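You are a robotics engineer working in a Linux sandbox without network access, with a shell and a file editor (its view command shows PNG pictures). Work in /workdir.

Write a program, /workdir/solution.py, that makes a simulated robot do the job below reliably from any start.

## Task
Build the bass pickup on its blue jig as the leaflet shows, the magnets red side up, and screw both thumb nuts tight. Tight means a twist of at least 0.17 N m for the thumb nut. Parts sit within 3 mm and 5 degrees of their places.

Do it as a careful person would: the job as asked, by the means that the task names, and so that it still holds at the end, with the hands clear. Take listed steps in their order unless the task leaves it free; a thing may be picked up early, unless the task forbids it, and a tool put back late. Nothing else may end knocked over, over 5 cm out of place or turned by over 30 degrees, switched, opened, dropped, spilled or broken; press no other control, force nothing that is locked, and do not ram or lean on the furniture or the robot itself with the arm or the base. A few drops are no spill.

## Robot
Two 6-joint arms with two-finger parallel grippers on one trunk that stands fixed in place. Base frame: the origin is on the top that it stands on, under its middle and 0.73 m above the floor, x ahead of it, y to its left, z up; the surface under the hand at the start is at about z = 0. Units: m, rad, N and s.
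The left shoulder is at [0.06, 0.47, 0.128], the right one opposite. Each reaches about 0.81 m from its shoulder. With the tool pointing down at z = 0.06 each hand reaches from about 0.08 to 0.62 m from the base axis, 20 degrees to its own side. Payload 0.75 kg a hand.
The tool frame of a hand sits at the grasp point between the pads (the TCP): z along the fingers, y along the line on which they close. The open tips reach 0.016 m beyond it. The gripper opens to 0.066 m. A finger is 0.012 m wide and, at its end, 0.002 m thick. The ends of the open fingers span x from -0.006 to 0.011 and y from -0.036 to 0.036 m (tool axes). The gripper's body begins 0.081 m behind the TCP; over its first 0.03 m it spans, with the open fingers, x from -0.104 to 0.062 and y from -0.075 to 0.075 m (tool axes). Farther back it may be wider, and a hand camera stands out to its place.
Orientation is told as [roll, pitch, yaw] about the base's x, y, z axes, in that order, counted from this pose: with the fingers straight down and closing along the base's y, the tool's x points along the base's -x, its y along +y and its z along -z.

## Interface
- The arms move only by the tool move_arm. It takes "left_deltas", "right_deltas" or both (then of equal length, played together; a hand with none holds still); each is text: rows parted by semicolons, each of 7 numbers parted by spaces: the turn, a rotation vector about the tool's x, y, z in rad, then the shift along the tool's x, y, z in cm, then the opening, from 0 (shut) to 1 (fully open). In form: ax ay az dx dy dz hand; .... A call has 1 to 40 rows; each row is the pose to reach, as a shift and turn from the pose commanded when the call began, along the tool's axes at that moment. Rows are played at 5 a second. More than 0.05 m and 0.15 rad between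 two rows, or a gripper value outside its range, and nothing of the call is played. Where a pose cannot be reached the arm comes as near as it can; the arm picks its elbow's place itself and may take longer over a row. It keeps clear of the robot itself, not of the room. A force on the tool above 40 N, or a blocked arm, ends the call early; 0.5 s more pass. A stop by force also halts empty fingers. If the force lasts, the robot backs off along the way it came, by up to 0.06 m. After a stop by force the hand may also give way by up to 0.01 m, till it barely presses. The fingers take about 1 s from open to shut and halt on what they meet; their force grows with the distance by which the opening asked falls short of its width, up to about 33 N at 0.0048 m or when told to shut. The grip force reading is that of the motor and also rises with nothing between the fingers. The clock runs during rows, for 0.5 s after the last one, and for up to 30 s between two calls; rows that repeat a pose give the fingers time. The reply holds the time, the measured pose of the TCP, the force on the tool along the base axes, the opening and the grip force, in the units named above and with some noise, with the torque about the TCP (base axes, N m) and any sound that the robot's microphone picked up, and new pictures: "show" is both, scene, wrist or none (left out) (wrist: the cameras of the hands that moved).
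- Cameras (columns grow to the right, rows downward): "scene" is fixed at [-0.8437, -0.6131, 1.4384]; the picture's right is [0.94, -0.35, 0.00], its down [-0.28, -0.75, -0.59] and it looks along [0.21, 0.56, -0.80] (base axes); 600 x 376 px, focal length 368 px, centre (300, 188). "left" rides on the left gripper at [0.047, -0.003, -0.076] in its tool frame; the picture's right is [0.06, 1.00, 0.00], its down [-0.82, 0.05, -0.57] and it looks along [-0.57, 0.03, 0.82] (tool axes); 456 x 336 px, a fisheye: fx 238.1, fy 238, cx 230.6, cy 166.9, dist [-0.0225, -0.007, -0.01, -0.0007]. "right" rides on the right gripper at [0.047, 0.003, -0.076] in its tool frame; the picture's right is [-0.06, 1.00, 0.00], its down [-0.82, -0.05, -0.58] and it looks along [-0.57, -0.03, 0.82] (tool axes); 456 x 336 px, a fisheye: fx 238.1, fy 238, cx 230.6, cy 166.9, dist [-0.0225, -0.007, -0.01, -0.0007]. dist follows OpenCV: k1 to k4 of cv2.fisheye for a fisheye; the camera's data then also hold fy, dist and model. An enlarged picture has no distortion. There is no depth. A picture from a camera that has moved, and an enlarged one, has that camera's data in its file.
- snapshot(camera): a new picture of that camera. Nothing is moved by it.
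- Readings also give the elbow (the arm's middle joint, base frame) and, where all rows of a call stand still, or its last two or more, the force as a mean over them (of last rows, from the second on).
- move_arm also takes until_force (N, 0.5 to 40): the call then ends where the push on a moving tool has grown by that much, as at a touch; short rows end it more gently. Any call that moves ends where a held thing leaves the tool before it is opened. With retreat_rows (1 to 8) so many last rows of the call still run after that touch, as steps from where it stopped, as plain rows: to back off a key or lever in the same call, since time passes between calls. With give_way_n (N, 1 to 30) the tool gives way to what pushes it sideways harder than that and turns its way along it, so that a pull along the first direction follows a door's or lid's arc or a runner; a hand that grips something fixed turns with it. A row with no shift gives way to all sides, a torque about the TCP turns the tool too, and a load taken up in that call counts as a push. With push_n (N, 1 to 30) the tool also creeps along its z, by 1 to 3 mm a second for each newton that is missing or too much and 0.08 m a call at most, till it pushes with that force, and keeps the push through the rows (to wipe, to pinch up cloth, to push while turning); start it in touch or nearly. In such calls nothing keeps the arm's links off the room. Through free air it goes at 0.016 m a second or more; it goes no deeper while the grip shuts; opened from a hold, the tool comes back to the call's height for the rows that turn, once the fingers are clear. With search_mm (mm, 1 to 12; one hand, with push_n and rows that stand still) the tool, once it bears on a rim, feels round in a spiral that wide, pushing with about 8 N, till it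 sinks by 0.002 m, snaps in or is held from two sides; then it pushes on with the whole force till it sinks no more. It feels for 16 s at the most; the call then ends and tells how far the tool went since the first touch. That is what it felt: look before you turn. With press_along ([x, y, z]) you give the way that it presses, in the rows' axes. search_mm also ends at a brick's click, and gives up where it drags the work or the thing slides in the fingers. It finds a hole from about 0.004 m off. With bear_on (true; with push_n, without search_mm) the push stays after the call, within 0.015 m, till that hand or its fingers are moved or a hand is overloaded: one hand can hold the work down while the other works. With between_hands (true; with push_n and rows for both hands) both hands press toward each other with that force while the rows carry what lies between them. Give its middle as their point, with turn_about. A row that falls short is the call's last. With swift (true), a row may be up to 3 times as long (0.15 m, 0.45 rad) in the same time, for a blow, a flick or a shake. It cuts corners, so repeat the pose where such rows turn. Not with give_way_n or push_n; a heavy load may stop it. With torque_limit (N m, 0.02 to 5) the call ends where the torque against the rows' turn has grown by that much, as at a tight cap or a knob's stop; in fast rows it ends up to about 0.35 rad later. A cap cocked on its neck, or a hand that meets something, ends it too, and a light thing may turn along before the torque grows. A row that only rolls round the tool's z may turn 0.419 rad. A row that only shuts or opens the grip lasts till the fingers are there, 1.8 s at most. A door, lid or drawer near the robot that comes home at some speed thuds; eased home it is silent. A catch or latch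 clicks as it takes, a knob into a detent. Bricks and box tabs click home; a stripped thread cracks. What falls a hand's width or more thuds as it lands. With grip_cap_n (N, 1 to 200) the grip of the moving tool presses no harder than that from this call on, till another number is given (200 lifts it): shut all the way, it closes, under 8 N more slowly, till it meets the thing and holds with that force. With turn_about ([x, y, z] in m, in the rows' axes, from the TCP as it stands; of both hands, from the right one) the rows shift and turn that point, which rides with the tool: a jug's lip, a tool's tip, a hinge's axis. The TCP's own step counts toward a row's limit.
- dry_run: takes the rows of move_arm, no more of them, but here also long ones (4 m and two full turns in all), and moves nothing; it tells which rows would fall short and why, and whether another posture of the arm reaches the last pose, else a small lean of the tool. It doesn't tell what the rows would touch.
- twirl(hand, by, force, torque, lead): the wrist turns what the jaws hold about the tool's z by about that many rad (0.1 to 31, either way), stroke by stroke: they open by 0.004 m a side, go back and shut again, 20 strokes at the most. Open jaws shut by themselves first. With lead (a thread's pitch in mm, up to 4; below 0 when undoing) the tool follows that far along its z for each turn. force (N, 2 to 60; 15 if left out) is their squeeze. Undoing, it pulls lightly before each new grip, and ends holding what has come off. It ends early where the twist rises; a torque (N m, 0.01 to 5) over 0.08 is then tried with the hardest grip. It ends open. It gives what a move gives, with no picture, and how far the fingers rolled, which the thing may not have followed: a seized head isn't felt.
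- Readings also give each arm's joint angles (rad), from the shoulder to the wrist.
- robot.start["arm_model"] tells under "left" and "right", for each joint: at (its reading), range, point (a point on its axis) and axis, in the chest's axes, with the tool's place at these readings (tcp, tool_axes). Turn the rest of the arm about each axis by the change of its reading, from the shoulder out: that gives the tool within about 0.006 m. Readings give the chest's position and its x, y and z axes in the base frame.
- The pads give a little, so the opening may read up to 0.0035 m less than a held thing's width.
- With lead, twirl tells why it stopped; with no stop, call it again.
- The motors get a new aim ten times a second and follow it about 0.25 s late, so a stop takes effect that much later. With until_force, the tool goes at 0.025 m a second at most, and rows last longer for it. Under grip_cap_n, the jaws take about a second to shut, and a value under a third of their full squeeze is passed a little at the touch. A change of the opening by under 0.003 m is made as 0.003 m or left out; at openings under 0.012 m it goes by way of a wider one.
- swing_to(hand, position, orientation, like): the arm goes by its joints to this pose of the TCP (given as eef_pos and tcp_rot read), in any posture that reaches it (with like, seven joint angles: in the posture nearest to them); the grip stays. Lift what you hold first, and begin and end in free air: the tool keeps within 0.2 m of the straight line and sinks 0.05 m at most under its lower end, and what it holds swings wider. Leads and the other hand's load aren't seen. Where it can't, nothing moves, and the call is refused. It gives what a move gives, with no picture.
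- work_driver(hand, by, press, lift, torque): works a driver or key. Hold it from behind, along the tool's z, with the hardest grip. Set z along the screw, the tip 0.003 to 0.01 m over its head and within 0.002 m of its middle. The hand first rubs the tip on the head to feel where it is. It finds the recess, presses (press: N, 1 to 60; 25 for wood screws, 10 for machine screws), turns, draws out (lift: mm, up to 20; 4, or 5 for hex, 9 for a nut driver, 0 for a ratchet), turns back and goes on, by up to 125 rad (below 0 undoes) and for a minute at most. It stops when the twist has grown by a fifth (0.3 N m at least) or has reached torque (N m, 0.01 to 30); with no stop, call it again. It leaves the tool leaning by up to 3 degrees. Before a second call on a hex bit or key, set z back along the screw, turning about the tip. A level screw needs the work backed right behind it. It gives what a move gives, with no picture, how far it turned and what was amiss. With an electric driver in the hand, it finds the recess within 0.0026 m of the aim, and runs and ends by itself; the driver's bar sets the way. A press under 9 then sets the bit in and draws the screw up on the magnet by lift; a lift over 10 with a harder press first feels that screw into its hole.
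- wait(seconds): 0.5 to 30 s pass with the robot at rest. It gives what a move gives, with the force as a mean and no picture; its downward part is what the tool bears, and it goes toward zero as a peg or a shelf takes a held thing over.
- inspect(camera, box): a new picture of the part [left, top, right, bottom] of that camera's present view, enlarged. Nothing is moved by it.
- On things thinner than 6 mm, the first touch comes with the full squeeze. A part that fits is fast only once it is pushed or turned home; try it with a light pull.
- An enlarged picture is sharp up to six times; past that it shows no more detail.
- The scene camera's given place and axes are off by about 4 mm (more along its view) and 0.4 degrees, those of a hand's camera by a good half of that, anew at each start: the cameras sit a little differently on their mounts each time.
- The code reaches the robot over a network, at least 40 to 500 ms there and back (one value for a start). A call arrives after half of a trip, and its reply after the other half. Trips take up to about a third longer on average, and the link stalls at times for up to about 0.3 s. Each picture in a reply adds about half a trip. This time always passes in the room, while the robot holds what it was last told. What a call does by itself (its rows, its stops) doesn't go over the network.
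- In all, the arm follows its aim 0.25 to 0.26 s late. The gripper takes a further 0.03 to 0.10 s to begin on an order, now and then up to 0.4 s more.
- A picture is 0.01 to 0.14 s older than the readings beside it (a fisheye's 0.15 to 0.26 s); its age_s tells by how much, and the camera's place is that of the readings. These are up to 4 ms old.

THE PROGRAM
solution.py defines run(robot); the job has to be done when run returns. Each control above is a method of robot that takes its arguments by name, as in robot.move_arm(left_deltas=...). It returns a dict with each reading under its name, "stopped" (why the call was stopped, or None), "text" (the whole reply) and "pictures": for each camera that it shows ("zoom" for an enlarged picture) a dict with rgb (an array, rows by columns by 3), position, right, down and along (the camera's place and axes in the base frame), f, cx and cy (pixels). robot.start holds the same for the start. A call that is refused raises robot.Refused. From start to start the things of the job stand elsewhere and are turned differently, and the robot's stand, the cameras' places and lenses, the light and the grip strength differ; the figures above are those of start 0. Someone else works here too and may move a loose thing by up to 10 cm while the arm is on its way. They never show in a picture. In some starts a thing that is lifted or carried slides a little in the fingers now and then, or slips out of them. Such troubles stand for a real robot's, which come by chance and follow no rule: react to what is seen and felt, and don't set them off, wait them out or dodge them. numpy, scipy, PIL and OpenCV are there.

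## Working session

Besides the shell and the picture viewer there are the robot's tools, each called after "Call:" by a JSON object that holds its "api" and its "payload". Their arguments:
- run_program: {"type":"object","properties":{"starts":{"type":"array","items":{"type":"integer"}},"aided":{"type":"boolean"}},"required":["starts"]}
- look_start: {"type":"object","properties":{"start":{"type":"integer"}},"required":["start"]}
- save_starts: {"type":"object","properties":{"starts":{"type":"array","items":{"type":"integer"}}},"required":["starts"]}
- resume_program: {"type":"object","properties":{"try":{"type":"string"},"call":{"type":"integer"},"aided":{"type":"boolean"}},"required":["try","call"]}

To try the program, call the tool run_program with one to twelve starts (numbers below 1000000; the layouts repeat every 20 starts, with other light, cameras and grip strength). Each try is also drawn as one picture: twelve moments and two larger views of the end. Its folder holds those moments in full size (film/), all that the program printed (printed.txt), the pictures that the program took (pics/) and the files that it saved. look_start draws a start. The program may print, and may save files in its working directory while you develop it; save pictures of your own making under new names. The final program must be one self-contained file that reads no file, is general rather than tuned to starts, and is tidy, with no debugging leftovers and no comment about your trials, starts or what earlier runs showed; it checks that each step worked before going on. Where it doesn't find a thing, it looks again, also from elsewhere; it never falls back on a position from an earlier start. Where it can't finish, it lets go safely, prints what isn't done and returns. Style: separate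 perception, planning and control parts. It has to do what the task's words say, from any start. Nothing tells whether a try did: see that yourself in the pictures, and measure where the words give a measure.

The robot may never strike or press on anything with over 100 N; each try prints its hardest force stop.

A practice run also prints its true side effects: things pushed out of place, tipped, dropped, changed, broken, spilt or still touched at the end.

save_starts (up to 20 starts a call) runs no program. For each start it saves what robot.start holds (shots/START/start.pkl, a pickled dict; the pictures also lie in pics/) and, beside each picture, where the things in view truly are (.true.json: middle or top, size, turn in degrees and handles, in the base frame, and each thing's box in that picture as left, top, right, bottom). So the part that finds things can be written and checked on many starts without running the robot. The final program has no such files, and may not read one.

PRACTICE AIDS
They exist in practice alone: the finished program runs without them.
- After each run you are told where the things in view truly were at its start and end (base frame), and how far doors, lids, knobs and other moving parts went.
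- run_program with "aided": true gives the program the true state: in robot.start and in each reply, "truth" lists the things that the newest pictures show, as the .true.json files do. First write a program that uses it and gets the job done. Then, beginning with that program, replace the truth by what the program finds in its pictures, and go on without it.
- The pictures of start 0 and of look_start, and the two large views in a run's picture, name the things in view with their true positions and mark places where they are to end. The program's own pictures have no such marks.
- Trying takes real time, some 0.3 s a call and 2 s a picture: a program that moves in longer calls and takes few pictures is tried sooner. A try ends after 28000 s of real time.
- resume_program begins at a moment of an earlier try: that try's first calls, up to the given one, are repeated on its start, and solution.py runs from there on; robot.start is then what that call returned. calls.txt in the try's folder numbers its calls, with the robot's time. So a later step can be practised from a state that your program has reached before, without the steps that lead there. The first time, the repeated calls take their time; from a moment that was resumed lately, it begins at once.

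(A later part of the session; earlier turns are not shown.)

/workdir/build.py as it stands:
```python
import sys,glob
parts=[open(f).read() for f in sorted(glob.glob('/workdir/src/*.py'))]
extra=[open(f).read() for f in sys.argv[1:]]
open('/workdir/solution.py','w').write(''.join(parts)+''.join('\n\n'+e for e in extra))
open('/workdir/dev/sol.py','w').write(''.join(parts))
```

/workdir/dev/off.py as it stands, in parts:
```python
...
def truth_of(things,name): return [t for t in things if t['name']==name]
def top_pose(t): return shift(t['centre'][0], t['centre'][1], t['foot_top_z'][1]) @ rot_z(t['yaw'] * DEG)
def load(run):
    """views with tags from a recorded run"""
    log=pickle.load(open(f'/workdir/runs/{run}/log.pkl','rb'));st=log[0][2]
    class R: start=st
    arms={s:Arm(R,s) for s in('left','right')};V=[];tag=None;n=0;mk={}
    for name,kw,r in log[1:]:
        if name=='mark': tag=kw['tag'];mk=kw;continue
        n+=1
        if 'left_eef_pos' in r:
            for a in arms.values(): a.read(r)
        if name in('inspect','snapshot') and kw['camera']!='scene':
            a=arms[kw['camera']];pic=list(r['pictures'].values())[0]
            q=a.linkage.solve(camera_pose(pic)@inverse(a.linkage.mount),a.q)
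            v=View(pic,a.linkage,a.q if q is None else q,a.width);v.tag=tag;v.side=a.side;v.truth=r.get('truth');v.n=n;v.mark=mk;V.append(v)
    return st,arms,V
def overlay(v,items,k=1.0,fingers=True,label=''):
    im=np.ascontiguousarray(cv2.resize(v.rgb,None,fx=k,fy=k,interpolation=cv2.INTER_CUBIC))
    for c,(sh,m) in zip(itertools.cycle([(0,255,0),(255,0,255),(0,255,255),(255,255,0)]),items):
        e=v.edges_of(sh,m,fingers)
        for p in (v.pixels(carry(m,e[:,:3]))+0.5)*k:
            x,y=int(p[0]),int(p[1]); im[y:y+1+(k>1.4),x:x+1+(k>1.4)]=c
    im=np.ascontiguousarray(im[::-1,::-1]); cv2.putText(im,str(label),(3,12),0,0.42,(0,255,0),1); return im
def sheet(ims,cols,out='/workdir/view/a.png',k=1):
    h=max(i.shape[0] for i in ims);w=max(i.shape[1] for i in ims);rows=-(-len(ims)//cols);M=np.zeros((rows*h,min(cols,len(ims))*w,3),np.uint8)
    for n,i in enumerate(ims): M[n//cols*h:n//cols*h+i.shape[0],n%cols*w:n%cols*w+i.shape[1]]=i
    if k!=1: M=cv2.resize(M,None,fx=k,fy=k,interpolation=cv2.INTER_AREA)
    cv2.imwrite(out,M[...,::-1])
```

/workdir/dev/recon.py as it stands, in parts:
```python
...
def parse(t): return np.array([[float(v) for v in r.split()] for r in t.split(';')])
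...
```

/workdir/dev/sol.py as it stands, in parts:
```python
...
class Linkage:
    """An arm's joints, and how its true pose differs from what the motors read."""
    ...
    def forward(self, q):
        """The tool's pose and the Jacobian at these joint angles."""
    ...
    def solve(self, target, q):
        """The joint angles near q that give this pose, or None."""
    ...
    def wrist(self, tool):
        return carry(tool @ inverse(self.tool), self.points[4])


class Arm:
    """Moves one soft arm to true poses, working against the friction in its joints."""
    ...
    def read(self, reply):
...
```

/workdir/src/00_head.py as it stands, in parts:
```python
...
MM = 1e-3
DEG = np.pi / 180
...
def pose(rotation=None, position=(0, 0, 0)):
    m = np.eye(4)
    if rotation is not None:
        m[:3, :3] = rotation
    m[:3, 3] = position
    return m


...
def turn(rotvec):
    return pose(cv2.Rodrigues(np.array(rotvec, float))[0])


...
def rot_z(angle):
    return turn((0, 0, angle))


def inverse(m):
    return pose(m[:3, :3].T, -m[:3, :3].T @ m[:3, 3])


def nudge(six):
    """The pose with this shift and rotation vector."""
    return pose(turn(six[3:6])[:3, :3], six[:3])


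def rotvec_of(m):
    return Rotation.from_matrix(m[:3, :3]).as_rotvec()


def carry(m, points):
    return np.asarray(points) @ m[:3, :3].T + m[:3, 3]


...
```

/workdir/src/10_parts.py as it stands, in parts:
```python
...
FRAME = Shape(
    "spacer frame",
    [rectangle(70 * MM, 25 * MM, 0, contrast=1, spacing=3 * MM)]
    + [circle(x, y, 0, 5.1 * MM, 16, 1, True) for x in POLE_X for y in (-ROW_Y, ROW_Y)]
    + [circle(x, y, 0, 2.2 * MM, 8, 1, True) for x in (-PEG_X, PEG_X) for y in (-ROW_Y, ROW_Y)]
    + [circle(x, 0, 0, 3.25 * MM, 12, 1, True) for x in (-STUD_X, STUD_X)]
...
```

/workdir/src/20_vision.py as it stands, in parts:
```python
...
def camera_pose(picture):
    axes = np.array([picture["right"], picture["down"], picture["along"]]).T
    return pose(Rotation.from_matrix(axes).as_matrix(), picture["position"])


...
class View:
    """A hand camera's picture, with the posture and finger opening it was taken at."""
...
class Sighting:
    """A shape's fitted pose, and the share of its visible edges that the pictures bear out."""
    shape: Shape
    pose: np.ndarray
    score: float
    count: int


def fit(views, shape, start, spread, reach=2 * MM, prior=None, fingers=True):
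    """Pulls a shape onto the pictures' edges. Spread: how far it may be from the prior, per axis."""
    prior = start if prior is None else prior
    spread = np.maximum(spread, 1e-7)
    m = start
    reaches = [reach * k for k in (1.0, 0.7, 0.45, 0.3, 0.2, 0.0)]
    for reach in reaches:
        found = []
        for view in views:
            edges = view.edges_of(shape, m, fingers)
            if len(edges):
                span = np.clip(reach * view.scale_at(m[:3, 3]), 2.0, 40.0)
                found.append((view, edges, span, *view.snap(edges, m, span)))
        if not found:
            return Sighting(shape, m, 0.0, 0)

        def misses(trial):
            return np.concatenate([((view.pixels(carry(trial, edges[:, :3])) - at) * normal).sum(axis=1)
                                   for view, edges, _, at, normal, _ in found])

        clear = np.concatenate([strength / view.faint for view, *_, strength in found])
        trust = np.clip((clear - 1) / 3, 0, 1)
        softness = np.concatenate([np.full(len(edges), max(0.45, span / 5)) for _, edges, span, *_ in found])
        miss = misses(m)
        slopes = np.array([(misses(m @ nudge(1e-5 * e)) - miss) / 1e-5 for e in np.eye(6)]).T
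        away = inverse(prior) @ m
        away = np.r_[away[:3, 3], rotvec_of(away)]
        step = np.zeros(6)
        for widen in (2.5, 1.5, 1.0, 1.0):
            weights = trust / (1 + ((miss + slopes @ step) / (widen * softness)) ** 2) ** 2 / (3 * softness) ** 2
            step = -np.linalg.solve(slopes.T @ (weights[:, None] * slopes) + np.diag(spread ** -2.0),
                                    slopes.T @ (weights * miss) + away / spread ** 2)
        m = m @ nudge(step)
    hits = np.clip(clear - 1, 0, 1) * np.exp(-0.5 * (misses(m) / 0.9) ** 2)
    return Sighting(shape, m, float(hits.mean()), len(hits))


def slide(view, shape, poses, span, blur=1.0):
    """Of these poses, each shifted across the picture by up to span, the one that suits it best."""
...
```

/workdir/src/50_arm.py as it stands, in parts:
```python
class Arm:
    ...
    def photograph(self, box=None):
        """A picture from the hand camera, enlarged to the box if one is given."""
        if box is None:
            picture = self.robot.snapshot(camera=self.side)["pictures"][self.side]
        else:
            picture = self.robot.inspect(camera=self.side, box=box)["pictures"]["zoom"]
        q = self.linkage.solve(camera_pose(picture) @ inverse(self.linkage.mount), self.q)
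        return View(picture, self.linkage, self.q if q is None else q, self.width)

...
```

```bash
cd /workdir/dev; cat > a.py <<'E'
from off import *
from recon import parse
def data(run,side):
    log=pickle.load(open(f'/workdir/runs/{run}/log.pkl','rb'));st=log[0][2]
    class R: start=st
    a=Arm(R,side);lk=a.linkage;q0=a.q.copy();out=[];n=0
    for name,kw,r in log[1:]:
        if name=='mark':continue
        n+=1;qb=a.q.copy()
        if 'left_eef_pos' in r:a.read(r)
        if name=='move_arm' and side+'_deltas' in kw: out.append((n,parse(kw[side+'_deltas']),qb,a.q.copy()))
    return lk,q0,out
def cmds(lk,q0,out,g,mode):
    C=lk.forward(q0+g)[0];L=[]
    for n,rows,qb,qa in out:
        x=rows[-1];M=lk.forward(qb)[0][:3,:3]
        A=C[:3,:3] if mode in(0,2) else M; B=C[:3,:3] if mode in (0,1) else M
        C=pose(turn(B@x[:3])[:3,:3]@C[:3,:3],C[:3,3]+A@x[3:6]/100);L.append(C)
    return L
if __name__=='__main__':
 for run in('009_start0','009_start2','009_start1'):
  for side in('left','right'):
    lk,q0,out=data(run,side);big=[i for i,o in enumerate(out) if np.linalg.norm(o[1][-1][3:6])>3]
    lev=[]
    for i in big:
        m,J=lk.forward(out[i][3]);lev.append(J[2]+np.cross(J[3:].T,-0.13*m[:3,2])[:,2])
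    lev=np.array(lev)
    for mode,free in((0,0),(0,1),(1,1),(2,1),(3,1)):
        def res(p):
            L=cmds(lk,q0,out,p[:6],mode)
            return np.r_[np.concatenate([out[i][3]-lk.solve(L[i],out[i][3])-free*(p[6:12]+p[12:18]*lev[k]) for k,i in enumerate(big)])*1e3,p*30]
        p=np.zeros(18)
        for it in range(2):
            r=res(p);J=np.array([(res(p+1e-3*e)-r)/1e-3 for e in np.eye(18)]).T;p-=np.linalg.lstsq(J,r,rcond=None)[0]
        print(run,side,mode,free,res(p)[:-18].reshape(-1,6).std(0),(p*1e3).round(0))
E
python3 a.py; cp a.py recon2.py
```

```text
009_start0 left 0 0 [2.55 5.99 4.79 4.81 4.78 3.13] [-1.  2. -3.  1. -1. -1.  0.  0.  0.  0.  0.  0.  0.  0.  0.  0.  0.  0.]
009_start0 left 0 1 [2.19 5.58 4.07 2.36 3.77 3.18] [ -0.  -9. -14.   1.   4.  -2.  -0.   0.   1.  -0.  -4.   2.  -0. -29. -40. -15. -26.  -0.]
009_start0 left 1 1 [2.6  7.76 6.95 2.36 7.24 3.45] [ -2.   9. -23.  -9.  -5.  -6.   3.  -7.  11.  10.   2.   5.  -0. -21. -29. -31. -60.   0.]
009_start0 left 2 1 [4.09 6.58 5.1  7.46 5.81 5.6 ] [  9.  -6.  11.   5. -19.  -6. -13. -17.  -8.   0.   1.  -2.   0. -23. -53.  21. -66.  -0.]
009_start0 left 3 1 [4.25 8.28 7.66 7.64 9.12 5.36] [   1.   -1.   -5.    5.   -6.    1.   -2.   -3.  -40.    0.  -17.   -5.   -0.   -8. -196.   16.   45.   -0.]
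009_start0 right 0 0 [2.72 6.26 6.38 4.36 3.51 2.82] [ 0. -0. -3.  1. -0.  1.  0.  0.  0.  0.  0.  0.  0.  0.  0.  0.  0.  0.]
009_start0 right 0 1 [2.33 5.93 5.68 2.71 2.87 3.28] [  0.  -9.  -8.   0.   2.   2.   1.   8.  -3.   0.  -1.  -0.  -0.  -6. -39. -73.  62.   0.]
009_start0 right 1 1 [4.34 7.03 8.8  3.55 8.57 4.69] [  3.  -5.  39.   2. -44.   1.   1. -13. -32.  -1.  27.   3.   0. -16. -81. -78. -47.   0.]
009_start0 right 2 1 [ 7.49  8.2  10.84 13.58 11.05  7.88] [ -4.  11.   1.  15.  -9. -10.  -5. -26. -14.  -5.  10.   3.  -0. -30. -50. -30. 127.  -0.]
009_start0 right 3 1 [ 8.01  9.1  11.17 13.19 12.25  7.58] [  -3.   -5.   49.   14.  -42.    6.    3.  -23.  -69.   -5.   20.   -4.    0.  -30. -196.  -23.  161.   -0.]
009_start2 left 0 0 [2.04 6.03 4.2  4.19 3.61 2.91] [-1. -4.  4.  2. -4.  0.  0.  0.  0.  0.  0.  0.  0.  0.  0.  0.  0.  0.]
009_start2 left 0 1 [1.62 5.19 4.17 1.71 3.08 2.56] [  4. -17.   6.  -0.  -9.   1.  -4.  -0.  23.   1.   7.  -1.  -0. -34.  76. -14. -19.  -0.]
009_start2 left 1 1 [2.04 6.7  6.07 1.95 7.83 3.26] [  2.   0.  11.  -8. -29.  -4.  -1. -11.  11.   9.  18.   2.   0. -26.  31. -17. -49.   0.]
009_start2 left 2 1 [2.89 5.45 4.5  6.34 4.29 3.65] [  6.  -1.   9.   9. -10.  -3. -12. -13.   1.  -1.   8.  -5.   0. -27.  15.  43.   2.  -0.]
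009_start2 left 3 1 [3.61 6.9  6.3  6.67 8.85 3.96] [   3.    4.    8.    9.  -12.    7.   -5.   -8.  -30.   -0.    4.  -11.    0.  -14. -104.   33.   38.   -0.]
009_start2 right 0 0 [2.13 6.35 7.37 3.81 4.35 3.24] [-0. -1. -6.  0. -1.  0.  0.  0.  0.  0.  0.  0.  0.  0.  0.  0.  0.  0.]
009_start2 right 0 1 [2.1  4.67 4.85 2.47 3.04 3.47] [  0.  -7. -15.  -0.   4.   0.   0.  -4.  31.   0.  -4.  -0.  -0. -27.  51. -74. -68.  -0.]
009_start2 right 1 1 [ 2.96  5.1  11.27  3.55 11.77  4.65] [  -5.    2.   39.    2.  -51.    3.    3.  -30.  -14.   -1.   27.   -6.   -0.  -44.  -28.  -78. -162.   -0.]
009_start2 right 2 1 [ 7.46  7.7   8.93 11.72  9.88  8.23] [  -1.    5.    4.   12.  -17.  -13.   -9.  -34.   50.   -1.    6.    3.    0.  -44.  135. -109.  -57.   -0.]
009_start2 right 3 1 [ 7.61  8.06 12.28 11.99 12.73  8.43] [-11.  -1.  49.  11. -56.  -1.   5. -37. -12.  -1.  20.  -5.   0. -51. -25. -95. -34.  -0.]
009_start1 left 0 0 [2.34 6.52 6.75 4.35 4.92 3.59] [ 0. -1. -1.  2. -2.  1.  0.  0.  0.  0.  0.  0.  0.  0.  0.  0.  0.  0.]
009_start1 left 0 1 [2.02 5.13 5.97 2.13 3.73 3.56] [   0.   -8.  -17.    0.    6.   -0.    1.   -8.   24.    1.   -5.    2.    0.  -44.   32.   -9. -108.   -0.]
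009_start1 left 1 1 [3.68 6.57 8.05 2.68 9.17 4.86] [   2.    4.   -7.   -5.  -16.  -12.    2.  -15.    3.    6.    5.   15.   -0.  -38.  -36.  -12. -109.    0.]
009_start1 left 2 1 [3.05 5.73 7.11 7.33 6.7  4.48] [ -6.  -2.  -5.   8.  -0.  -1.   1. -14. -15.   0.  -6.  -3.  -0. -28. -90.  13. -37.   0.]
009_start1 left 3 1 [ 5.3   7.03  9.44  7.73 11.94  5.99] [   1.    2.   -1.   10.   -6.    5.   -1.  -11.  -47.    1.  -11.   -3.   -0.  -25. -204.  -24.   34.   -0.]
009_start1 right 0 0 [3.88 6.38 8.44 3.49 5.2  4.74] [-1. -1. -8.  1. -2. -2.  0.  0.  0.  0.  0.  0.  0.  0.  0.  0.  0.  0.]
009_start1 right 0 1 [3.06 3.97 4.39 2.02 2.61 4.95] [ -0.  -9. -22.  -3.   9.  -1.   0.   0.  27.   4.  -8.   0.   0. -24.  22. -33.  -7.   0.]
009_start1 right 1 1 [ 5.93  5.05 11.78  3.44  9.99  7.18] [  -5.   -3.   44.    8.  -53.   -2.    3.  -30.  -31.   -7.   25.   -0.    0.  -45.  -99.  -19. -108.    0.]
009_start1 right 2 1 [5.59 7.19 9.39 7.02 9.17 7.12] [  8. -19.  15.   7. -20. -12. -11. -12.  19.  -3. -12.   9.  -0. -17.  -3.  99. 133.   0.]
009_start1 right 3 1 [ 7.37  8.24 14.75  7.22 13.26  8.03] [  -8.  -24.   68.    6.  -68.   -3.    7.  -19.  -75.   -3.    9.    1.   -0.  -30. -256.  118.  195.    0.]
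```

```bash
cd /workdir/dev; cat > a.py <<'E'
from recon2 import *
D=[]
for run in('009_start0','009_start2','009_start1','009_start6'):
  for side in('left','right'):
    lk,q0,out=data(run,side);big=[i for i,o in enumerate(out) if np.linalg.norm(o[1][-1][3:6])>3]
    def feats(q):
        m,J=lk.forward(q);wr=lk.wrist(m);l=-(J[2]+np.cross(J[3:].T,-0.13*m[:3,2])[:,2])
        lw=-(J[2]+np.cross(J[3:].T,wr-m[:3,3])[:,2])
        return l,lw,lw[1]-lw[2]
    def res(g):
        L=cmds(lk,q0,out,g,0);return np.array([out[i][3]-lk.solve(L[i],out[i][3]) for i in big])
    g0=np.array([0,-.009,-.015,0,0,0]);r=res(g0);J=np.array([(res(g0+1e-3*e)-r)/1e-3 for e in np.eye(6)])
    last=[]
    L=cmds(lk,q0,out,g0,0)
    for i in big:
        rows=out[i][1];C0=L[i-1] if i else lk.forward(q0+g0)[0]
        P=lambda x:C0@pose(turn(x[:3])[:3,:3],x[3:6]/100)
        last.append(lk.solve(P(rows[-1]),out[i][3])-lk.solve(P(rows[max(0,len(rows)-5)]),out[i][3]))
    D.append((run,side,r,J,[feats(out[i][3]) for i in big],feats(q0),np.array(last)))
def model(p,f):
    l,lw,le=f
    return np.array([0,p[0]*l[1]+p[1]*le,p[2]*l[2],p[3]*l[3],p[4]*l[4],0])
def res(p,show=False):
    R=[]
    for k,(run,side,r,J,F,f0,last) in enumerate(D):
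        g=p[17+8*k:23+8*k];sc=1+np.r_[0,p[23+8*k:25+8*k],0,0,0]
        e=r+np.tensordot(g,J,1)-np.array([model(p,f)*sc for f in F])-np.tanh(last/0.01)*p[5:11]-last*p[11:17]
        R+=[e.ravel()/0.003,(g+g0+model(p,f0)*sc)/0.004,(sc-1)/0.2]
        if show: print(run,side,e.std(0)*1e3,(g+g0+model(p,f0)*sc)*1e3,sc[1:3],model(p,f0)*1e3)
    return np.concatenate(R)
p=least_squares(res,np.zeros(17+64)+1e-3).x;res(p,True);print(p[:5]*1e3,p[5:11]*1e3,p[11:17]*1e3)
E
python3 a.py
```

```text
009_start0 left [2.2  3.44 4.03 2.05 3.63 2.63] [-0.48  1.9   0.37  0.75  0.71 -1.4 ] [1.01 0.92] [ 0.   11.31 13.82 -0.   -0.1   0.  ]
009_start0 right [2.2  4.2  4.91 2.44 3.02 2.45] [0.91 0.95 0.93 0.07 1.19 0.94] [0.88 0.75] [ 0.   12.33 13.53  0.01 -0.09  0.  ]
009_start2 left [1.52 3.2  2.99 1.68 2.57 2.96] [-0.48  1.21  2.7   0.96 -0.84 -0.06] [1.06 0.68] [ 0.   15.08 13.65 -0.01 -0.12  0.  ]
009_start2 right [2.31 2.22 3.37 2.11 3.   2.47] [ 0.7   0.06  1.14 -0.26  0.9   0.26] [0.98 1.1 ] [ 0.   12.37 13.8  -0.01 -0.1   0.  ]
009_start1 left [1.99 3.26 5.18 1.67 4.3  2.53] [ 0.87  3.16 -0.92  0.56  1.37  0.91] [1.1  0.95] [ 0.   14.29 13.71 -0.01 -0.11  0.  ]
009_start1 right [3.02 3.59 4.83 2.18 3.11 3.34] [-0.41  2.4  -1.48 -0.45  1.8  -1.51] [1.02 1.36] [ 0.   14.28 13.71 -0.   -0.11  0.  ]
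009_start6 left [1.69 3.77 4.03 1.65 2.94 2.58] [ 1.12  2.2   2.14 -0.79  0.27 -0.1 ] [0.92 0.78] [ 0.   14.97 13.66 -0.01 -0.11  0.  ]
009_start6 right [3.08 3.17 4.05 1.5  3.   3.43] [ 0.32  1.39 -0.82  0.39  1.78 -1.62] [0.99 1.09] [ 0.   12.65 13.79 -0.01 -0.1   0.  ]
[ 19.34  35.9   46.36 100.29  68.94] [-1.7  -5.99 -2.11 -0.11  1.98 -0.62] [ 22.92   7.23 -11.3   -6.47 -15.32 -12.99]
```

```bash
cd /workdir/dev; cat > a.py <<'E'
from recon2 import *
np.set_printoptions(precision=1)
def droop(lk,q):
    m,J=lk.forward(q);wr=lk.wrist(m);l=-(J[2]+np.cross(J[3:].T,-0.13*m[:3,2])[:,2]);lw=-(J[2]+np.cross(J[3:].T,wr-m[:3,3])[:,2])
    return np.array([0,.0193*l[1]+.036*(lw[1]-lw[2]),.046*l[2],.1*l[3],.07*l[4],0])
lk,q0,out=data('009_start0','left');g=-droop(lk,q0);L=cmds(lk,q0,out,g,0)
for i,o in enumerate(out):
    if 31<=o[0]<=95:
        rows=o[1];P=lambda x:L[i-1]@pose(turn(x[:3])[:3,:3],x[3:6]/100)
        c=lk.solve(P(rows[max(0,len(rows)-2)]),o[3])+droop(lk,o[3]);ce=lk.solve(L[i],o[3])+droop(lk,o[3])
        print(o[0],len(rows),'pull',(c-o[2])*1e3 if np.abs(c-o[2]).max()<.04 else '-','moved',(o[3]-o[2])*1e3 if np.abs(c-o[2]).max()<.04 else '-','rest',(ce-o[3])*1e3)
E
python3 a.py
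```

```text
31 14 pull - moved - rest [-4.1  3.8 -1.7  1.3 -1.8 -5.8]
32 5 pull - moved - rest [-3.2  1.7 -0.2  1.1  2.9 -2.5]
33 5 pull [-6.  -6.1 11.   1.7  1.7 -1.7] moved [ 0.4 -0.4 14.   0.7 -5.   2.3] rest [-2.1  0.9 -9.6  0.9  6.9 -4. ]
34 5 pull [ -8.6 -10.6  -6.8   1.8   1.6  -1.7] moved [-0.  -1.1  0.8  1.  -1.5 -0.2] rest [-4.1 -1.9 -7.4  0.6  3.3 -1.5]
35 5 pull [-11.  -12.9   0.8   1.9   1.5  -1.8] moved [-2.6  1.8 -3.7  0.7  4.7 -0.7] rest [-2.9 -6.1 -2.5  1.  -3.  -1. ]
36 5 pull [ -7.2 -14.9  -5.8   1.8   1.6  -1.8] moved [-1.  -0.2 -3.2  4.3  0.2  0.4] rest [-1.8 -5.  -3.3 -2.6  1.6 -2.1]
37 5 pull [ -7.2 -17.1   3.4   1.9   1.5 -10.2] moved [ 0.7 -1.   0.7 -1.7 -0.7  0.9] rest [-3.5 -5.5 -4.1  3.5  2.5 -7.6]
38 5 pull [ -7.2 -19.1   5.4   1.9   1.5 -12.9] moved [-0.9 -0.9  0.8  1.8  1.1 -3.2] rest [-1.9 -6.7 -3.3 -0.1  0.6 -5.1]
39 5 pull [ -7.2 -20.4   2.8   1.9   1.5  -4.1] moved [-1.5 -6.6  5.8  0.4 -3.6 -3.5] rest [ -1.4  -1.1 -10.1   1.3   5.3  -0.6]
40 21 pull [ -1.1   1.8 -11.7   1.7   1.8  -4. ] moved [-0.6 -0.1 -2.4  1.6 -0.  -0.8] rest [-1.8 -1.8 -3.4  0.2  1.7 -3.3]
41 17 pull [ 0.8  5.1  3.8  1.6  1.8 -4. ] moved [ 0.   0.2  4.6  0.7  3.8 -2.1] rest [-0.9 -0.5 -6.6  1.  -2.1 -1.9]
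42 5 pull [ -1.4   9.5 -18.2   1.7   2.   -4. ] moved [ -0.3   0.9 -10.2   1.1   1.8  -0.3] rest [-0.3  2.  -1.3  0.6  0.1 -3.7]
43 3 pull [-0.5 17.7 -3.8  1.6  2.1 -4. ] moved [ 0.4  5.  -0.3 -0.7 -1.6  0.5] rest [-0.9 12.7 -3.5  2.3  3.7 -4.5]
44 5 pull - moved - rest [ -0.9   8.3 -11.1  -0.4   7.1  -0.4]
45 5 pull - moved - rest [-1.6  6.8 -6.8 -1.2  3.5 -0.3]
46 5 pull [ -5.   14.8 -13.9  -0.3   4.   -2.2] moved [-0.3  3.7 -3.4  0.  -0.3 -0.3] rest [-0.3  4.5 -3.6 -0.4  4.2 -1.9]
47 5 pull [-5.  -2.1  2.9 -0.3  3.7 -2.2] moved [-0.5  0.6 -1.1  1.3  2.3 -0.7] rest [-0.1  4.1 -2.8 -1.8  1.6 -1.5]
48 21 pull [-5.   3.7  1.9 -0.3  3.8 -2.2] moved [-0.7 -0.6  5.3 -0.1 -0.3  1.3] rest [-0.6  5.3 -9.2 -0.3  4.1 -3.5]
49 5 pull [ -5.3  11.1 -16.6  -0.3   4.   -2.2] moved [  0.1   2.4 -11.4  -0.8   1.9   0.3] rest [-1.   3.6  1.5  0.4  2.  -2.5]
50 5 pull [-5.3 -1.3  7.9 -0.3  3.8 -2.2] moved [ 0.   1.   6.5 -0.2  1.4 -0. ] rest [-0.9  4.5 -5.2 -0.2  2.5 -2.2]
51 21 pull [ -1.7  -1.2 -12.1  -0.4   3.9  -2.2] moved [-0.4 -2.4 -3.1  0.6  0.1 -0.4] rest [-0.6  7.  -3.4 -1.   3.8 -1.8]
52 21 pull [-0.4 13.1  3.2 -0.4  4.  -2.2] moved [-0.1  1.7  5.7 -0.2  3.8 -0.1] rest [-0.3  6.7 -8.2 -0.2  0.1 -2.1]
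53 5 pull [  3.6  13.1 -19.5  -0.5   4.1  -2.2] moved [  0.6   4.5 -13.2  -0.4   7.4   0.6] rest [-0.6  1.8  0.5  0.  -3.4 -2.8]
54 5 pull [ -4.7  -8.7  17.4  -0.3 -15.7  -2.2] moved [ -0.9  -1.1  22.3   1.9 -24.8  -3.1] rest [  0.5  -1.1 -11.6  -2.3  11.7   0.9]
55 5 pull [ -2.3 -14.4 -11.9  -0.3   5.3  -2.2] moved [ 0.  -5.   4.2 -1.2 -5.4  0.2] rest [-0.3 -1.9 -9.3  0.8 10.8 -2.4]
56 3 pull [-0.2 19.2 -5.3 -0.5  5.6 -2.2] moved [-0.2  0.1  1.8  1.3 -0.1  1.6] rest [ 0.  19.1 -7.1 -1.7  5.7 -3.8]
57 8 pull - moved - rest [-1.4 -4.7 -7.6  1.1  5.6 -4.5]
58 4 pull - moved - rest [-0.9  9.3 -8.  -0.1 -0.7 -4.1]
59 5 pull [ -5.6  22.9 -19.9   3.8   2.3  -4.2] moved [ 0.1  5.8 -0.3  1.2 -7.1 -0.2] rest [ -1.4  10.6 -12.9   2.5   9.3  -4. ]
60 5 pull [ -5.6  16.4 -14.2   3.8   2.3  -4.2] moved [-0.9  2.1 -0.6  0.6 -2.3 -1.1] rest [-0.4  6.7 -6.6  3.1  4.4 -3.1]
61 21 pull [-5.6 12.  -5.6  3.8  2.2 -4.2] moved [-2.9  2.6 -3.5  5.   8.  -4.1] rest [ 0.9  3.7 -3.3 -1.3 -5.9 -0.1]
62 5 pull [  8.9  13.2 -14.7  -9.1   2.2  -4.1] moved [-0.4  4.8 -8.8 -1.6  2.8 -1.9] rest [ 4.7  1.9  0.7 -5.3 -0.7 -2.2]
63 5 pull [ 6.5 -4.1  6.8  1.9  2.  -4.2] moved [ 2.3 -0.2 -0.  -0.   0.2  0.3] rest [-0.2  2.8  0.1  2.1  2.  -4.5]
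64 5 pull [-2.5  4.1  9.   2.1  2.2 -4.2] moved [-0.3 -0.7  5.6  2.4  0.5 -1.9] rest [ 2.1  3.6 -4.  -0.4  1.6 -2.3]
65 5 pull [  8.8   9.9 -10.1 -11.5   2.2   3.5] moved [ 3.   0.3 -0.5 -7.  -2.3  0.7] rest [ 1.3  2.8 -2.8 -2.3  4.4 -0.8]
66 5 pull [-5.2 -1.7  4.   0.5  2.   9.6] moved [0.3 0.1 3.  2.9 1.5 4.5] rest [-1.   2.6 -5.8 -2.5  0.6  0.7]
67 5 pull [ -8.8   9.4 -13.5   0.6   2.2  -1.5] moved [-0.7  0.9 -5.9  1.8  2.5  1.9] rest [-2.6  2.2 -0.9 -1.3 -0.4 -3.4]
68 5 pull [-11.1   9.9   1.7   0.7   2.2  -1.5] moved [-4.   0.6  0.  -0.1  3.  -1. ] rest [-0.6  2.5 -2.1  0.6 -0.9 -0.5]
69 3 pull [-0.6 19.5 -2.5  0.5  2.4 -1.4] moved [ 0.3  1.8  4.3  1.2 -7.7 -0.1] rest [-0.9 17.6 -6.8 -0.7 10.1 -1.4]
70 5 pull - moved - rest [ 0.9 -2.   1.3 -3.  -1.   1.7]
71 4 pull - moved - rest [ 0.9  7.9 -4.6  0.9 -1.7  1.3]
72 5 pull [  4.5  18.6 -14.8  -1.6   0.2   0. ] moved [-0.4  7.7 -4.7  1.2  2.5 -0.7] rest [ 0.6  4.4 -3.5 -2.6 -2.5  0.7]
73 5 pull [  4.5  11.2 -12.6  -1.6   0.2   0. ] moved [ 0.5 -0.2 -0.3 -0.6 -2.3  0.6] rest [-0.3  4.7 -5.6 -0.9  2.4 -0.6]
74 21 pull [ 4.5  7.1 -8.7 -1.6  0.2  0. ] moved [ 0.6  2.4 -9.  -0.   6.6  0.6] rest [ 0.2  2.4  4.1 -1.5 -6.5 -0.6]
75 5 pull [ 4.9  9.8  6.6 -1.6  0.2  0.1] moved [-0.6 -0.   9.9  0.9  1.5 -0.9] rest [ 1.2  3.  -9.6 -2.4 -1.5  0.9]
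76 5 pull [  4.9  -7.    3.1  -1.6 -13.8   0.1] moved [  0.9  -2.    4.1  -0.  -12.9   0.9] rest [-0.3  1.6 -7.9 -1.4  1.6 -0.9]
77 21 pull [  2.4  -4.8 -10.9  -1.6   0.6   0. ] moved [ 0.4 -0.6 -3.4  1.4 -3.5  0.2] rest [ 0.4  1.6 -1.9 -2.9  4.2 -0.1]
78 5 pull [-4.2 -8.2  8.1 -1.4  0.5 -0. ] moved [-0.1  0.6 -0.6  0.6  2.8 -0.2] rest [ 0.2 -2.2  2.1 -2.1 -2.2  0.2]
79 5 pull [-4.2 -7.5  9.1 -1.4  0.5 -0. ] moved [-0.3 -0.7  9.6  0.9 -4.8 -0.5] rest [ 0.4 -0.1 -8.1 -2.4  5.4  0.6]
80 5 pull [ -4.2 -10.7 -12.1  -1.4   0.5  -0. ] moved [ 0.1  0.5 -7.5 -0.3 -1.6  0.2] rest [ 0.1 -4.7  1.7 -1.2  2.2 -0.2]
81 5 pull [ -4.2 -14.5  11.2  -1.4   0.5  -0. ] moved [-0.2  0.5  3.9 -0.6  0.  -0.1] rest [ 0.4 -7.5  0.6 -1.   0.5  0.2]
82 3 pull [ 0.3 12.9 -0.6 -1.5  0.8  0. ] moved [ 0.4  0.7  3.4  0.3 -2.6  0.3] rest [-0.1 12.3 -4.  -1.8  3.5 -0.2]
83 5 pull - moved - rest [ -1.2 -11.    0.9  -3.3  -4.5   1.9]
84 4 pull - moved - rest [-1.8  3.2 -0.4 -1.8 -6.   2.4]
85 5 pull [ -4.9  15.9 -10.7  -0.8  -3.2   0.6] moved [-0.5  3.1  0.6  0.  -3.7 -0.5] rest [-0.   6.2 -4.6 -0.9  0.3  1.2]
86 5 pull [-4.9 13.7 -8.9 -0.8 -3.2  0.6] moved [ 0.1  0.4 -0.2 -0.6 -3.   1.3] rest [-0.7  5.7 -1.7 -0.4 -0.4 -0.6]
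87 5 pull [-4.9 14.6  5.  -0.8 -3.2  0.6] moved [ 0.5  0.8  9.   1.4 -6.5  0.1] rest [ -1.1   5.1 -10.4  -2.3   3.1   0.6]
88 5 pull [ -7.1  13.7 -12.   -0.8  -3.2   0.6] moved [-1.5  0.8 -1.2  2.7 -5.1 -3.2] rest [-1.1  3.3 -4.1 -3.7  1.8  3.9]
89 5 pull [ -5.2  18.7 -19.6  -0.8  13.4   0.6] moved [ -0.    7.1 -10.7  -1.   13.8   0.2] rest [-0.8  1.1 -1.2  0.2 -3.1  0.5]
90 21 pull [-5.2 -5.1  5.  -0.7 -3.3  0.6] moved [-0.4 -1.3  3.1 -1.1 -3.8 -0.1] rest [-1.1  2.  -4.   0.2  0.5  0.8]
91 5 pull [-6.  -6.9  3.7 -0.7 -3.4  0.6] moved [-0.8  1.6 -2.9  1.5 -2.6 -0.2] rest [-0.9 -2.  -0.4 -2.4 -0.6  0.8]
92 5 pull [ -6.  -12.3   9.5  -0.7  -3.5   0.6] moved [ 0.2 -1.1  2.9 -1.1 -7.3  0.5] rest [-1.8 -3.7 -0.1  0.2  4.   0.1]
93 5 pull [-2.2 -8.3 -8.9 -0.8 13.   0.6] moved [ 0.1 -0.8 -7.9 -0.   8.8  0.2] rest [-1.7 -0.6  5.6 -0.8  1.8  0.5]
94 5 pull [ -5.7 -10.3  14.8  -0.7  -1.9   0.6] moved [-0.3  1.5  5.8 -0.1 -0.1 -1.3] rest [-1.4 -5.2  2.3 -0.7 -1.7  2. ]
95 3 pull [-1.5 13.8 -1.  -0.8 -1.5  0.6] moved [-0.3  3.6  2.2  0.8 -1.6  1.4] rest [-1.2 10.2 -3.1 -1.6  0.1 -0.8]
```

```bash
cd /workdir/dev; cat > a.py <<'E'
from off import *
np.set_printoptions(precision=1)
log=pickle.load(open(f'/workdir/runs/009_start0/log.pkl','rb'));st=log[0][2]
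class R: start=st
arms={s:Arm(R,s) for s in('left','right')};E=[]
for name,kw,r in log[1:]:
    if name=='mark':continue
    if 'left_eef_pos' in r:
        for a in arms.values():a.read(r)
        last=r
    if name=='inspect':
        a=arms[kw['camera']];pic=r['pictures']['zoom'];T=camera_pose(pic)@inverse(a.linkage.mount);q=a.linkage.solve(T,a.q)
        qj=np.array(last[a.side+'_joint angles'])[Linkage.JOINTS]
        E.append(np.r_[(a.q-q),(qj-q),(a.linkage.forward(a.q)[0]-T)[:3,3],(a.linkage.forward(qj)[0]-T)[:3,3]]*1e3)
E=np.array(E);print(E[:12]);print(E.std(0),E.mean(0))
# idle right arm readings
print(np.array([np.r_[r['right_eef_pos'],r['right_tcp_rot'],r['right_joint angles']] for n,k,r in log[60:72] if 'right_eef_pos' in r])*1e3)
print(last['text'][:900]); print({k:v for k,v in pic.items() if k!='rgb'})
E
python3 a.py
```

```text
[[-3.6 -0.4  1.6  2.1 -0.1 -3.4 -3.5 -0.3  0.7  3.  -0.9 -4.4  0.4  1.  -0.3  0.5  0.5 -0.1]
 [ 0.6  1.   0.2 -1.  -1.7 -0.6  0.3  0.   0.1 -0.1  0.5 -0.8  0.2 -0.2 -0.5 -0.1  0.   0. ]
 [ 1.3 -0.4 -0.1 -0.7 -0.2  1.6  1.5 -1.4  0.7 -2.  -0.5  3.5 -0.1 -0.2  0.1 -0.1  0.   0.2]
 [ 1.1 -5.9  6.2  1.  -3.4  0.8  2.6 -4.   5.6  1.7 -2.5  1.5 -1.3  0.3  0.2 -1.7 -0.1 -0.2]
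 [ 1.4 -4.5  5.9  1.7 -3.8  2.9  2.7 -3.8  5.6  1.3 -3.8  2.7 -1.1  0.1 -0.2 -1.3 -0.2 -0.4]
 [-2.6 -6.   9.   3.7 -5.4 -3.2 -1.8 -6.9  8.1  2.3 -4.3 -2.9 -1.1  1.2 -0.4 -1.1  1.1  0.2]
 [ 0.4 -8.4 13.8  1.5 -7.7  0.   0.7 -8.4 14.5  1.4 -8.4  0.8 -1.3  0.9  0.1 -1.4  0.8 -0.1]
 [ 3.3 -4.3  7.2 -1.1 -5.8  3.4  3.2 -5.3  8.3  0.7 -5.6  2.  -1.5 -0.1 -0.1 -1.9 -0.   0. ]
 [ 1.  -0.  -0.1 -0.3 -0.3  1.5  1.1 -0.3 -0.3 -0.4 -0.5  1.4 -0.3 -0.3  0.  -0.3 -0.4  0.2]
 [ 1.1  0.3 -0.9 -0.3  0.3  1.5  1.   1.6 -0.4 -0.3  0.9  1.3 -0.3 -0.4  0.1 -0.4 -0.1 -0.6]
 [ 1.4  0.1 -0.5 -1.1 -0.1  2.1  0.8  1.2 -1.5 -0.3  0.8  1.2 -0.3 -0.3  0.1 -0.2 -0.4 -0.1]
 [ 1.2  0.3 -0.8 -1.   0.2  1.8  0.7  0.9 -1.3 -0.3  1.1  1.1 -0.2 -0.3  0.1 -0.2 -0.2 -0. ]]
[1.6 3.3 5.1 1.7 2.8 1.7 1.5 3.2 5.2 1.4 2.9 1.8 0.6 0.6 0.2 0.6 0.6 0.3] [ 0.1 -1.7  2.9  0.4 -1.2  0.1  0.4 -1.8  3.1  0.2 -1.2  0.1 -0.4  0.2 -0.1 -0.5  0.1 -0.1]
[[ 299.7 -350.8  222.3    9.    -9.    -3.   457.  -309.     0.  1913.     5.  1525.   461. ]
 [ 299.7 -350.8  222.3    9.    -9.    -3.   457.  -309.     0.  1913.     5.  1525.   461. ]
 [ 299.7 -350.8  222.3   10.    -9.    -4.   457.  -309.     0.  1913.     5.  1525.   461. ]
 [ 299.7 -350.8  222.3   10.    -9.    -4.   457.  -309.     0.  1913.     5.  1525.   461. ]
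 [ 299.7 -350.8  222.3   10.    -9.    -4.   457.  -309.     0.  1913.     5.  1525.   461. ]
 [ 299.7 -350.8  222.3   10.    -9.    -4.   457.  -309.     0.  1913.     5.  1525.   461. ]
 [ 299.7 -350.8  222.3   10.    -9.    -4.   457.  -309.     0.  1913.     5.  1525.   461. ]
 [ 299.7 -350.8  222.3   10.    -9.    -4.   457.  -309.     0.  1913.     5.  1525.   461. ]
 [ 299.7 -350.8  222.3   10.    -9.    -4.   457.  -309.     0.  1913.     5.  1525.   461. ]
 [ 299.7 -350.8  222.3   10.    -9.    -4.   457.  -309.     0.  1913.     5.  1525.   461. ]
 [ 299.7 -350.8  222.3   10.    -9.    -4.   457.  -309.     0.  1913.     5.  1525.   461. ]
 [ 299.7 -350.8  222.3   10.    -9.    -4.   457.  -309.     0.  1913.     5.  1525.   461. ]]
time: 289.8
left_eef_pos: [0.2691, 0.3078, 0.2227]
left_tcp_rot: [0.018, 0.016, -3.138]
left_ft_force: [-0.7, -0.3, 0.7]
left_wrist_torque: [0.01, 0.01, 0.02]
left_gripper_width: 0.0655
left_grip_force: 0.1
left_joint angles: [0.656, -0.326, 0.0, 1.929, 0.003, 1.517, -2.482]
left_elbow: [0.028, 0.4938, 0.4311]
right_eef_pos: [0.2691, -0.2739, 0.2231]
right_tcp_rot: [-0.012, 0.01, 3.14]
right_ft_force: [0.2, 0.3, -0.5]
right_wrist_torque: [-0.01, -0.01, -0.01]
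right_gripper_width: 0.0659
right_grip_force: 0.0
right_joint angles: [0.752, -0.25, 0.0, 1.855, 0.002, 1.518, -2.388]
right_elbow: [0.048, -0.481, 0.4333]
right joints allow a turn about the tool's z of: [5.411, -0.524]
chest position: [-0.0001, 0.0, 0.128]
chest axes: [[1.0, 0.0, 0.0], [0.0, 1.0, 0.0], [0.0, 0.0, 1.0]]
{'position': array([ 0.3, -0.3,  0.3]), 'right': array([-0.1, -1. , -0. ]), 'down': array([-0.8,  0. ,  0.6]), 'along': array([-0.6,  0. , -0.8]), 'f': 400.8, 'cx': 229.5, 'cy': 415.7, 'age_s': 0.195}
```

```bash
cd /workdir/dev; cat > a.py <<'E'
from off import *
np.set_printoptions(precision=2)
for run in '0','1','2':
  log=pickle.load(open(f'/workdir/runs/009_start{run}/log.pkl','rb'));st=log[0][2]
  class R: start=st
  arms={s:Arm(R,s) for s in('left','right')};E={'left':[],'right':[]}
  for name,kw,r in log[1:]:
    if name=='mark':continue
    if 'left_eef_pos' in r:
        for a in arms.values():a.read(r)
    if name=='inspect':
        a=arms[kw['camera']];E[a.side].append((a.linkage.forward(a.q)[0],camera_pose(r['pictures']['zoom'])))
  for s in E:
    lk=arms[s].linkage
    def res(p):
        o=[]
        for T,C in E[s]:
            M=T@nudge(p[:6])@lk.mount;M=pose(turn(p[9:12])[:3,:3]@M[:3,:3],M[:3,3]+p[6:9]);o.append(np.r_[(M-C)[:3,3],rotvec_of(M@inverse(C))*0.1])
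        return np.r_[np.ravel(o)*1e3,p*10]
    p=least_squares(res,np.zeros(12)+1e-3).x;r=res(p)[:-12].reshape(-1,6)
    print(run,s,p*1e3,r.std(0),np.abs(r).max(0),(nudge(p[:6])@lk.mount)[:3,3]*1e3)
print(r); print(repr(C[:3,3].tolist()), log[-1][2]['pictures']['zoom']['right'].tolist())
E
python3 a.py
```

```text
0 left [ 0.57  0.74 -0.21  1.79  0.68  0.13  0.48 -0.81 -0.1   1.6  -0.29  0.03] [0.16 0.15 0.17 0.05 0.05 0.06] [0.37 0.34 0.3  0.13 0.13 0.11] [ 47.    -2.73 -75.92]
0 right [ 0.35 -0.51  0.58  1.74  0.14  0.95  0.2   0.13  0.75  1.34 -0.42  0.96] [0.17 0.18 0.16 0.08 0.07 0.05] [0.39 0.31 0.35 0.15 0.13 0.1 ] [ 46.96   2.78 -75.51]
1 left [ 0.5   1.02 -0.05 -0.16  1.93  1.32  0.14 -1.   -0.17  0.08 -1.81  1.45] [0.14 0.24 0.12 0.14 0.07 0.06] [0.31 0.73 0.23 0.55 0.17 0.11] [ 47.02  -2.81 -75.97]
1 right [ 0.5  -0.06  0.78 -0.31  1.8   0.58  0.34  0.01  0.6  -0.26 -1.64  0.42] [0.14 0.17 0.15 0.06 0.05 0.05] [0.26 0.41 0.27 0.13 0.12 0.11] [ 46.97   2.84 -75.72]
2 left [ 1.18  0.36  0.08 -0.02 -0.03 -1.86  1.21 -0.35  0.15  0.21 -0.4  -1.91] [0.15 0.14 0.16 0.04 0.06 0.07] [0.34 0.3  0.31 0.07 0.12 0.12] [ 46.96  -2.78 -75.74]
2 right [ 0.27 -0.45  0.76 -0.51  0.45  0.63 -0.01  0.39  0.51 -0.25 -0.64  0.72] [0.16 0.11 0.21 0.07 0.07 0.06] [0.3  0.21 0.44 0.12 0.13 0.1 ] [ 47.01   2.78 -75.9 ]
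[[-0.3   0.04 -0.33  0.03 -0.1   0.08]
 [ 0.05  0.15 -0.18 -0.05 -0.13  0.07]
 [ 0.04  0.14  0.12  0.   -0.08 -0.06]
 [ 0.05 -0.14  0.26  0.04 -0.01 -0.03]
 [-0.21  0.09  0.16  0.1  -0.05  0.01]
 [ 0.18  0.04 -0.19  0.09  0.04 -0.02]
 [-0.02  0.06  0.28 -0.05 -0.05 -0.09]
 [ 0.   -0.08 -0.15  0.02 -0.05 -0.08]
 [ 0.25  0.17 -0.1  -0.09  0.13 -0.01]
 [ 0.1   0.17  0.01  0.03  0.1  -0.07]
 [ 0.15  0.07  0.    0.04  0.09  0.1 ]
 [-0.3  -0.12 -0.01  0.01  0.07 -0.05]
 [-0.06 -0.21  0.21  0.04 -0.04  0.06]
 [ 0.06 -0.08  0.1   0.12  0.02  0.06]
 [-0.05 -0.13  0.11 -0.1   0.04 -0.04]
 [ 0.2  -0.06 -0.19 -0.09  0.02 -0.  ]
 [-0.21 -0.13  0.42 -0.06  0.06  0.09]
 [ 0.09  0.03 -0.44 -0.07  0.02 -0.08]
 [-0.02 -0.   -0.08 -0.   -0.09  0.05]]Traceback (most recent call last):
  File "/workdir/dev/a.py", line 22, in <module>
    print(r); print(repr(C[:3,3].tolist()), log[-1][2]['pictures']['zoom']['right'].tolist())
                         ^
NameError: name 'C' is not defined
```

```bash
cd /workdir; python3 - <<'E'
import re
s=open('dev/off.py').read()
s=s.replace("""            q=a.linkage.solve(camera_pose(pic)@inverse(a.linkage.mount),a.q)
            v=View(pic,a.linkage,a.q if q is None else q,a.width)""","""            v=View(pic,a.linkage,a.q.copy(),a.width)""")
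open('dev/off.py','w').write(s)
s=open('src/50_arm.py').read()
s=s.replace("""        q = self.linkage.solve(camera_pose(picture) @ inverse(self.linkage.mount), self.q)
        return View(picture, self.linkage, self.q if q is None else q, self.width)""","""        return View(picture, self.linkage, self.q.copy(), self.width)""")
open('src/50_arm.py','w').write(s)
s=open('src/20_vision.py').read()
s=s.replace("""    count: int

""","""    count: int
    covariance: np.ndarray

""")
s=s.replace("return Sighting(shape, m, 0.0, 0)","return Sighting(shape, m, 0.0, 0, np.diag(spread ** 2))")
s=s.replace("""            step = -np.linalg.solve(slopes.T @ (weights[:, None] * slopes) + np.diag(spread ** -2.0),
                                    slopes.T @ (weights * miss) + away / spread ** 2)""","""            covariance = np.linalg.inv(slopes.T @ (weights[:, None] * slopes) + np.diag(spread ** -2.0))
            step = -covariance @ (slopes.T @ (weights * miss) + away / spread ** 2)""")
s=s.replace("float(hits.mean()), len(hits))","float(hits.mean()), len(hits), covariance)")
s=s.replace("    spread = np.maximum(spread, 1e-7)\n","    spread = np.maximum(spread, 1e-6)\n")
open('src/20_vision.py','w').write(s)
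s=open('src/00_head.py').read()
s=s.replace('''def carry(m, points):''','''def difference(a, b):
    """The shift and rotation vector that lead from a to b, along a's axes."""
    step = inverse(a) @ b
    return np.r_[step[:3, 3], rotvec_of(step)]


def carry(m, points):''')
open('src/00_head.py','w').write(s)
E
python3 build.py; cd dev; cat > a.py <<'E'
from off import *
import time
st,arms,V=load('009_start0');F=top_pose(truth_of(st['truth'],'spacer frame')[0]);ims=[]
for v in V[:6]:
    t=time.time()
    m=slide(v,FRAME,[F@rot_z(a*DEG) for a in range(-8,9,2)],0.04,2.0);t1=time.time()
    s=fit([v],FRAME,m,np.r_[[.02]*3,[.1]*3],3*MM);s=fit([v],FRAME,s.pose,np.r_[[.02]*3,[.1]*3],1*MM)
    print(difference(F,s.pose)*1e3,round(s.score,2),s.count,np.sqrt(np.diag(s.covariance))*1e3,round(t1-t,2),round(time.time()-t1,2));ims.append(overlay(v,[(FRAME,s.pose)]))
sheet(ims,3)
print(st['truth'][0]); print([t['name'] for t in st['truth']])
E
python3 a.py
```

```text
[-5.49  0.87 -6.77  4.36 23.53 48.33] 0.99 396 [0.1  0.05 0.26 8.47 3.54 1.1 ] 0.07 0.02
[-5.38  1.41 -8.87  2.5  50.11 43.68] 0.91 396 [ 0.07  0.06  0.24 11.28  5.48  1.51] 0.06 0.02
[-3.48  5.52 -5.   -1.35 11.9  47.37] 0.99 396 [0.16 0.28 0.35 3.75 3.52 2.77] 0.06 0.02
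[-0.78  0.19 -7.42  2.97 32.54 44.7 ] 0.97 396 [0.07 0.04 0.18 8.51 2.99 1.06] 0.07 0.02
[-3.78  6.18 -6.68 30.8  32.1  50.99] 0.97 396 [ 0.06  0.04  0.29 18.27  5.95  1.14] 0.07 0.02
[-2.27 -1.53 -8.7  -1.   30.   47.16] 0.94 396 [0.07 0.12 0.24 5.72 4.66 2.26] 0.06 0.02
{'name': 'baseplate', 'centre': [0.23, 0.24, 0.021], 'size': [0.14, 0.05, 0.002], 'yaw': -90.0, 'tilt': 0, 'foot_top_z': [0.02, 0.023]}
['baseplate', 'spacer frame', 'bar magnet', 'bar magnet', 'wound coil', 'wound coil', 'pole piece', 'pole piece', 'pole piece', 'pole piece', 'pole piece', 'pole piece', 'pole piece', 'pole piece', 'pickup cover', 'thumb nut']
```

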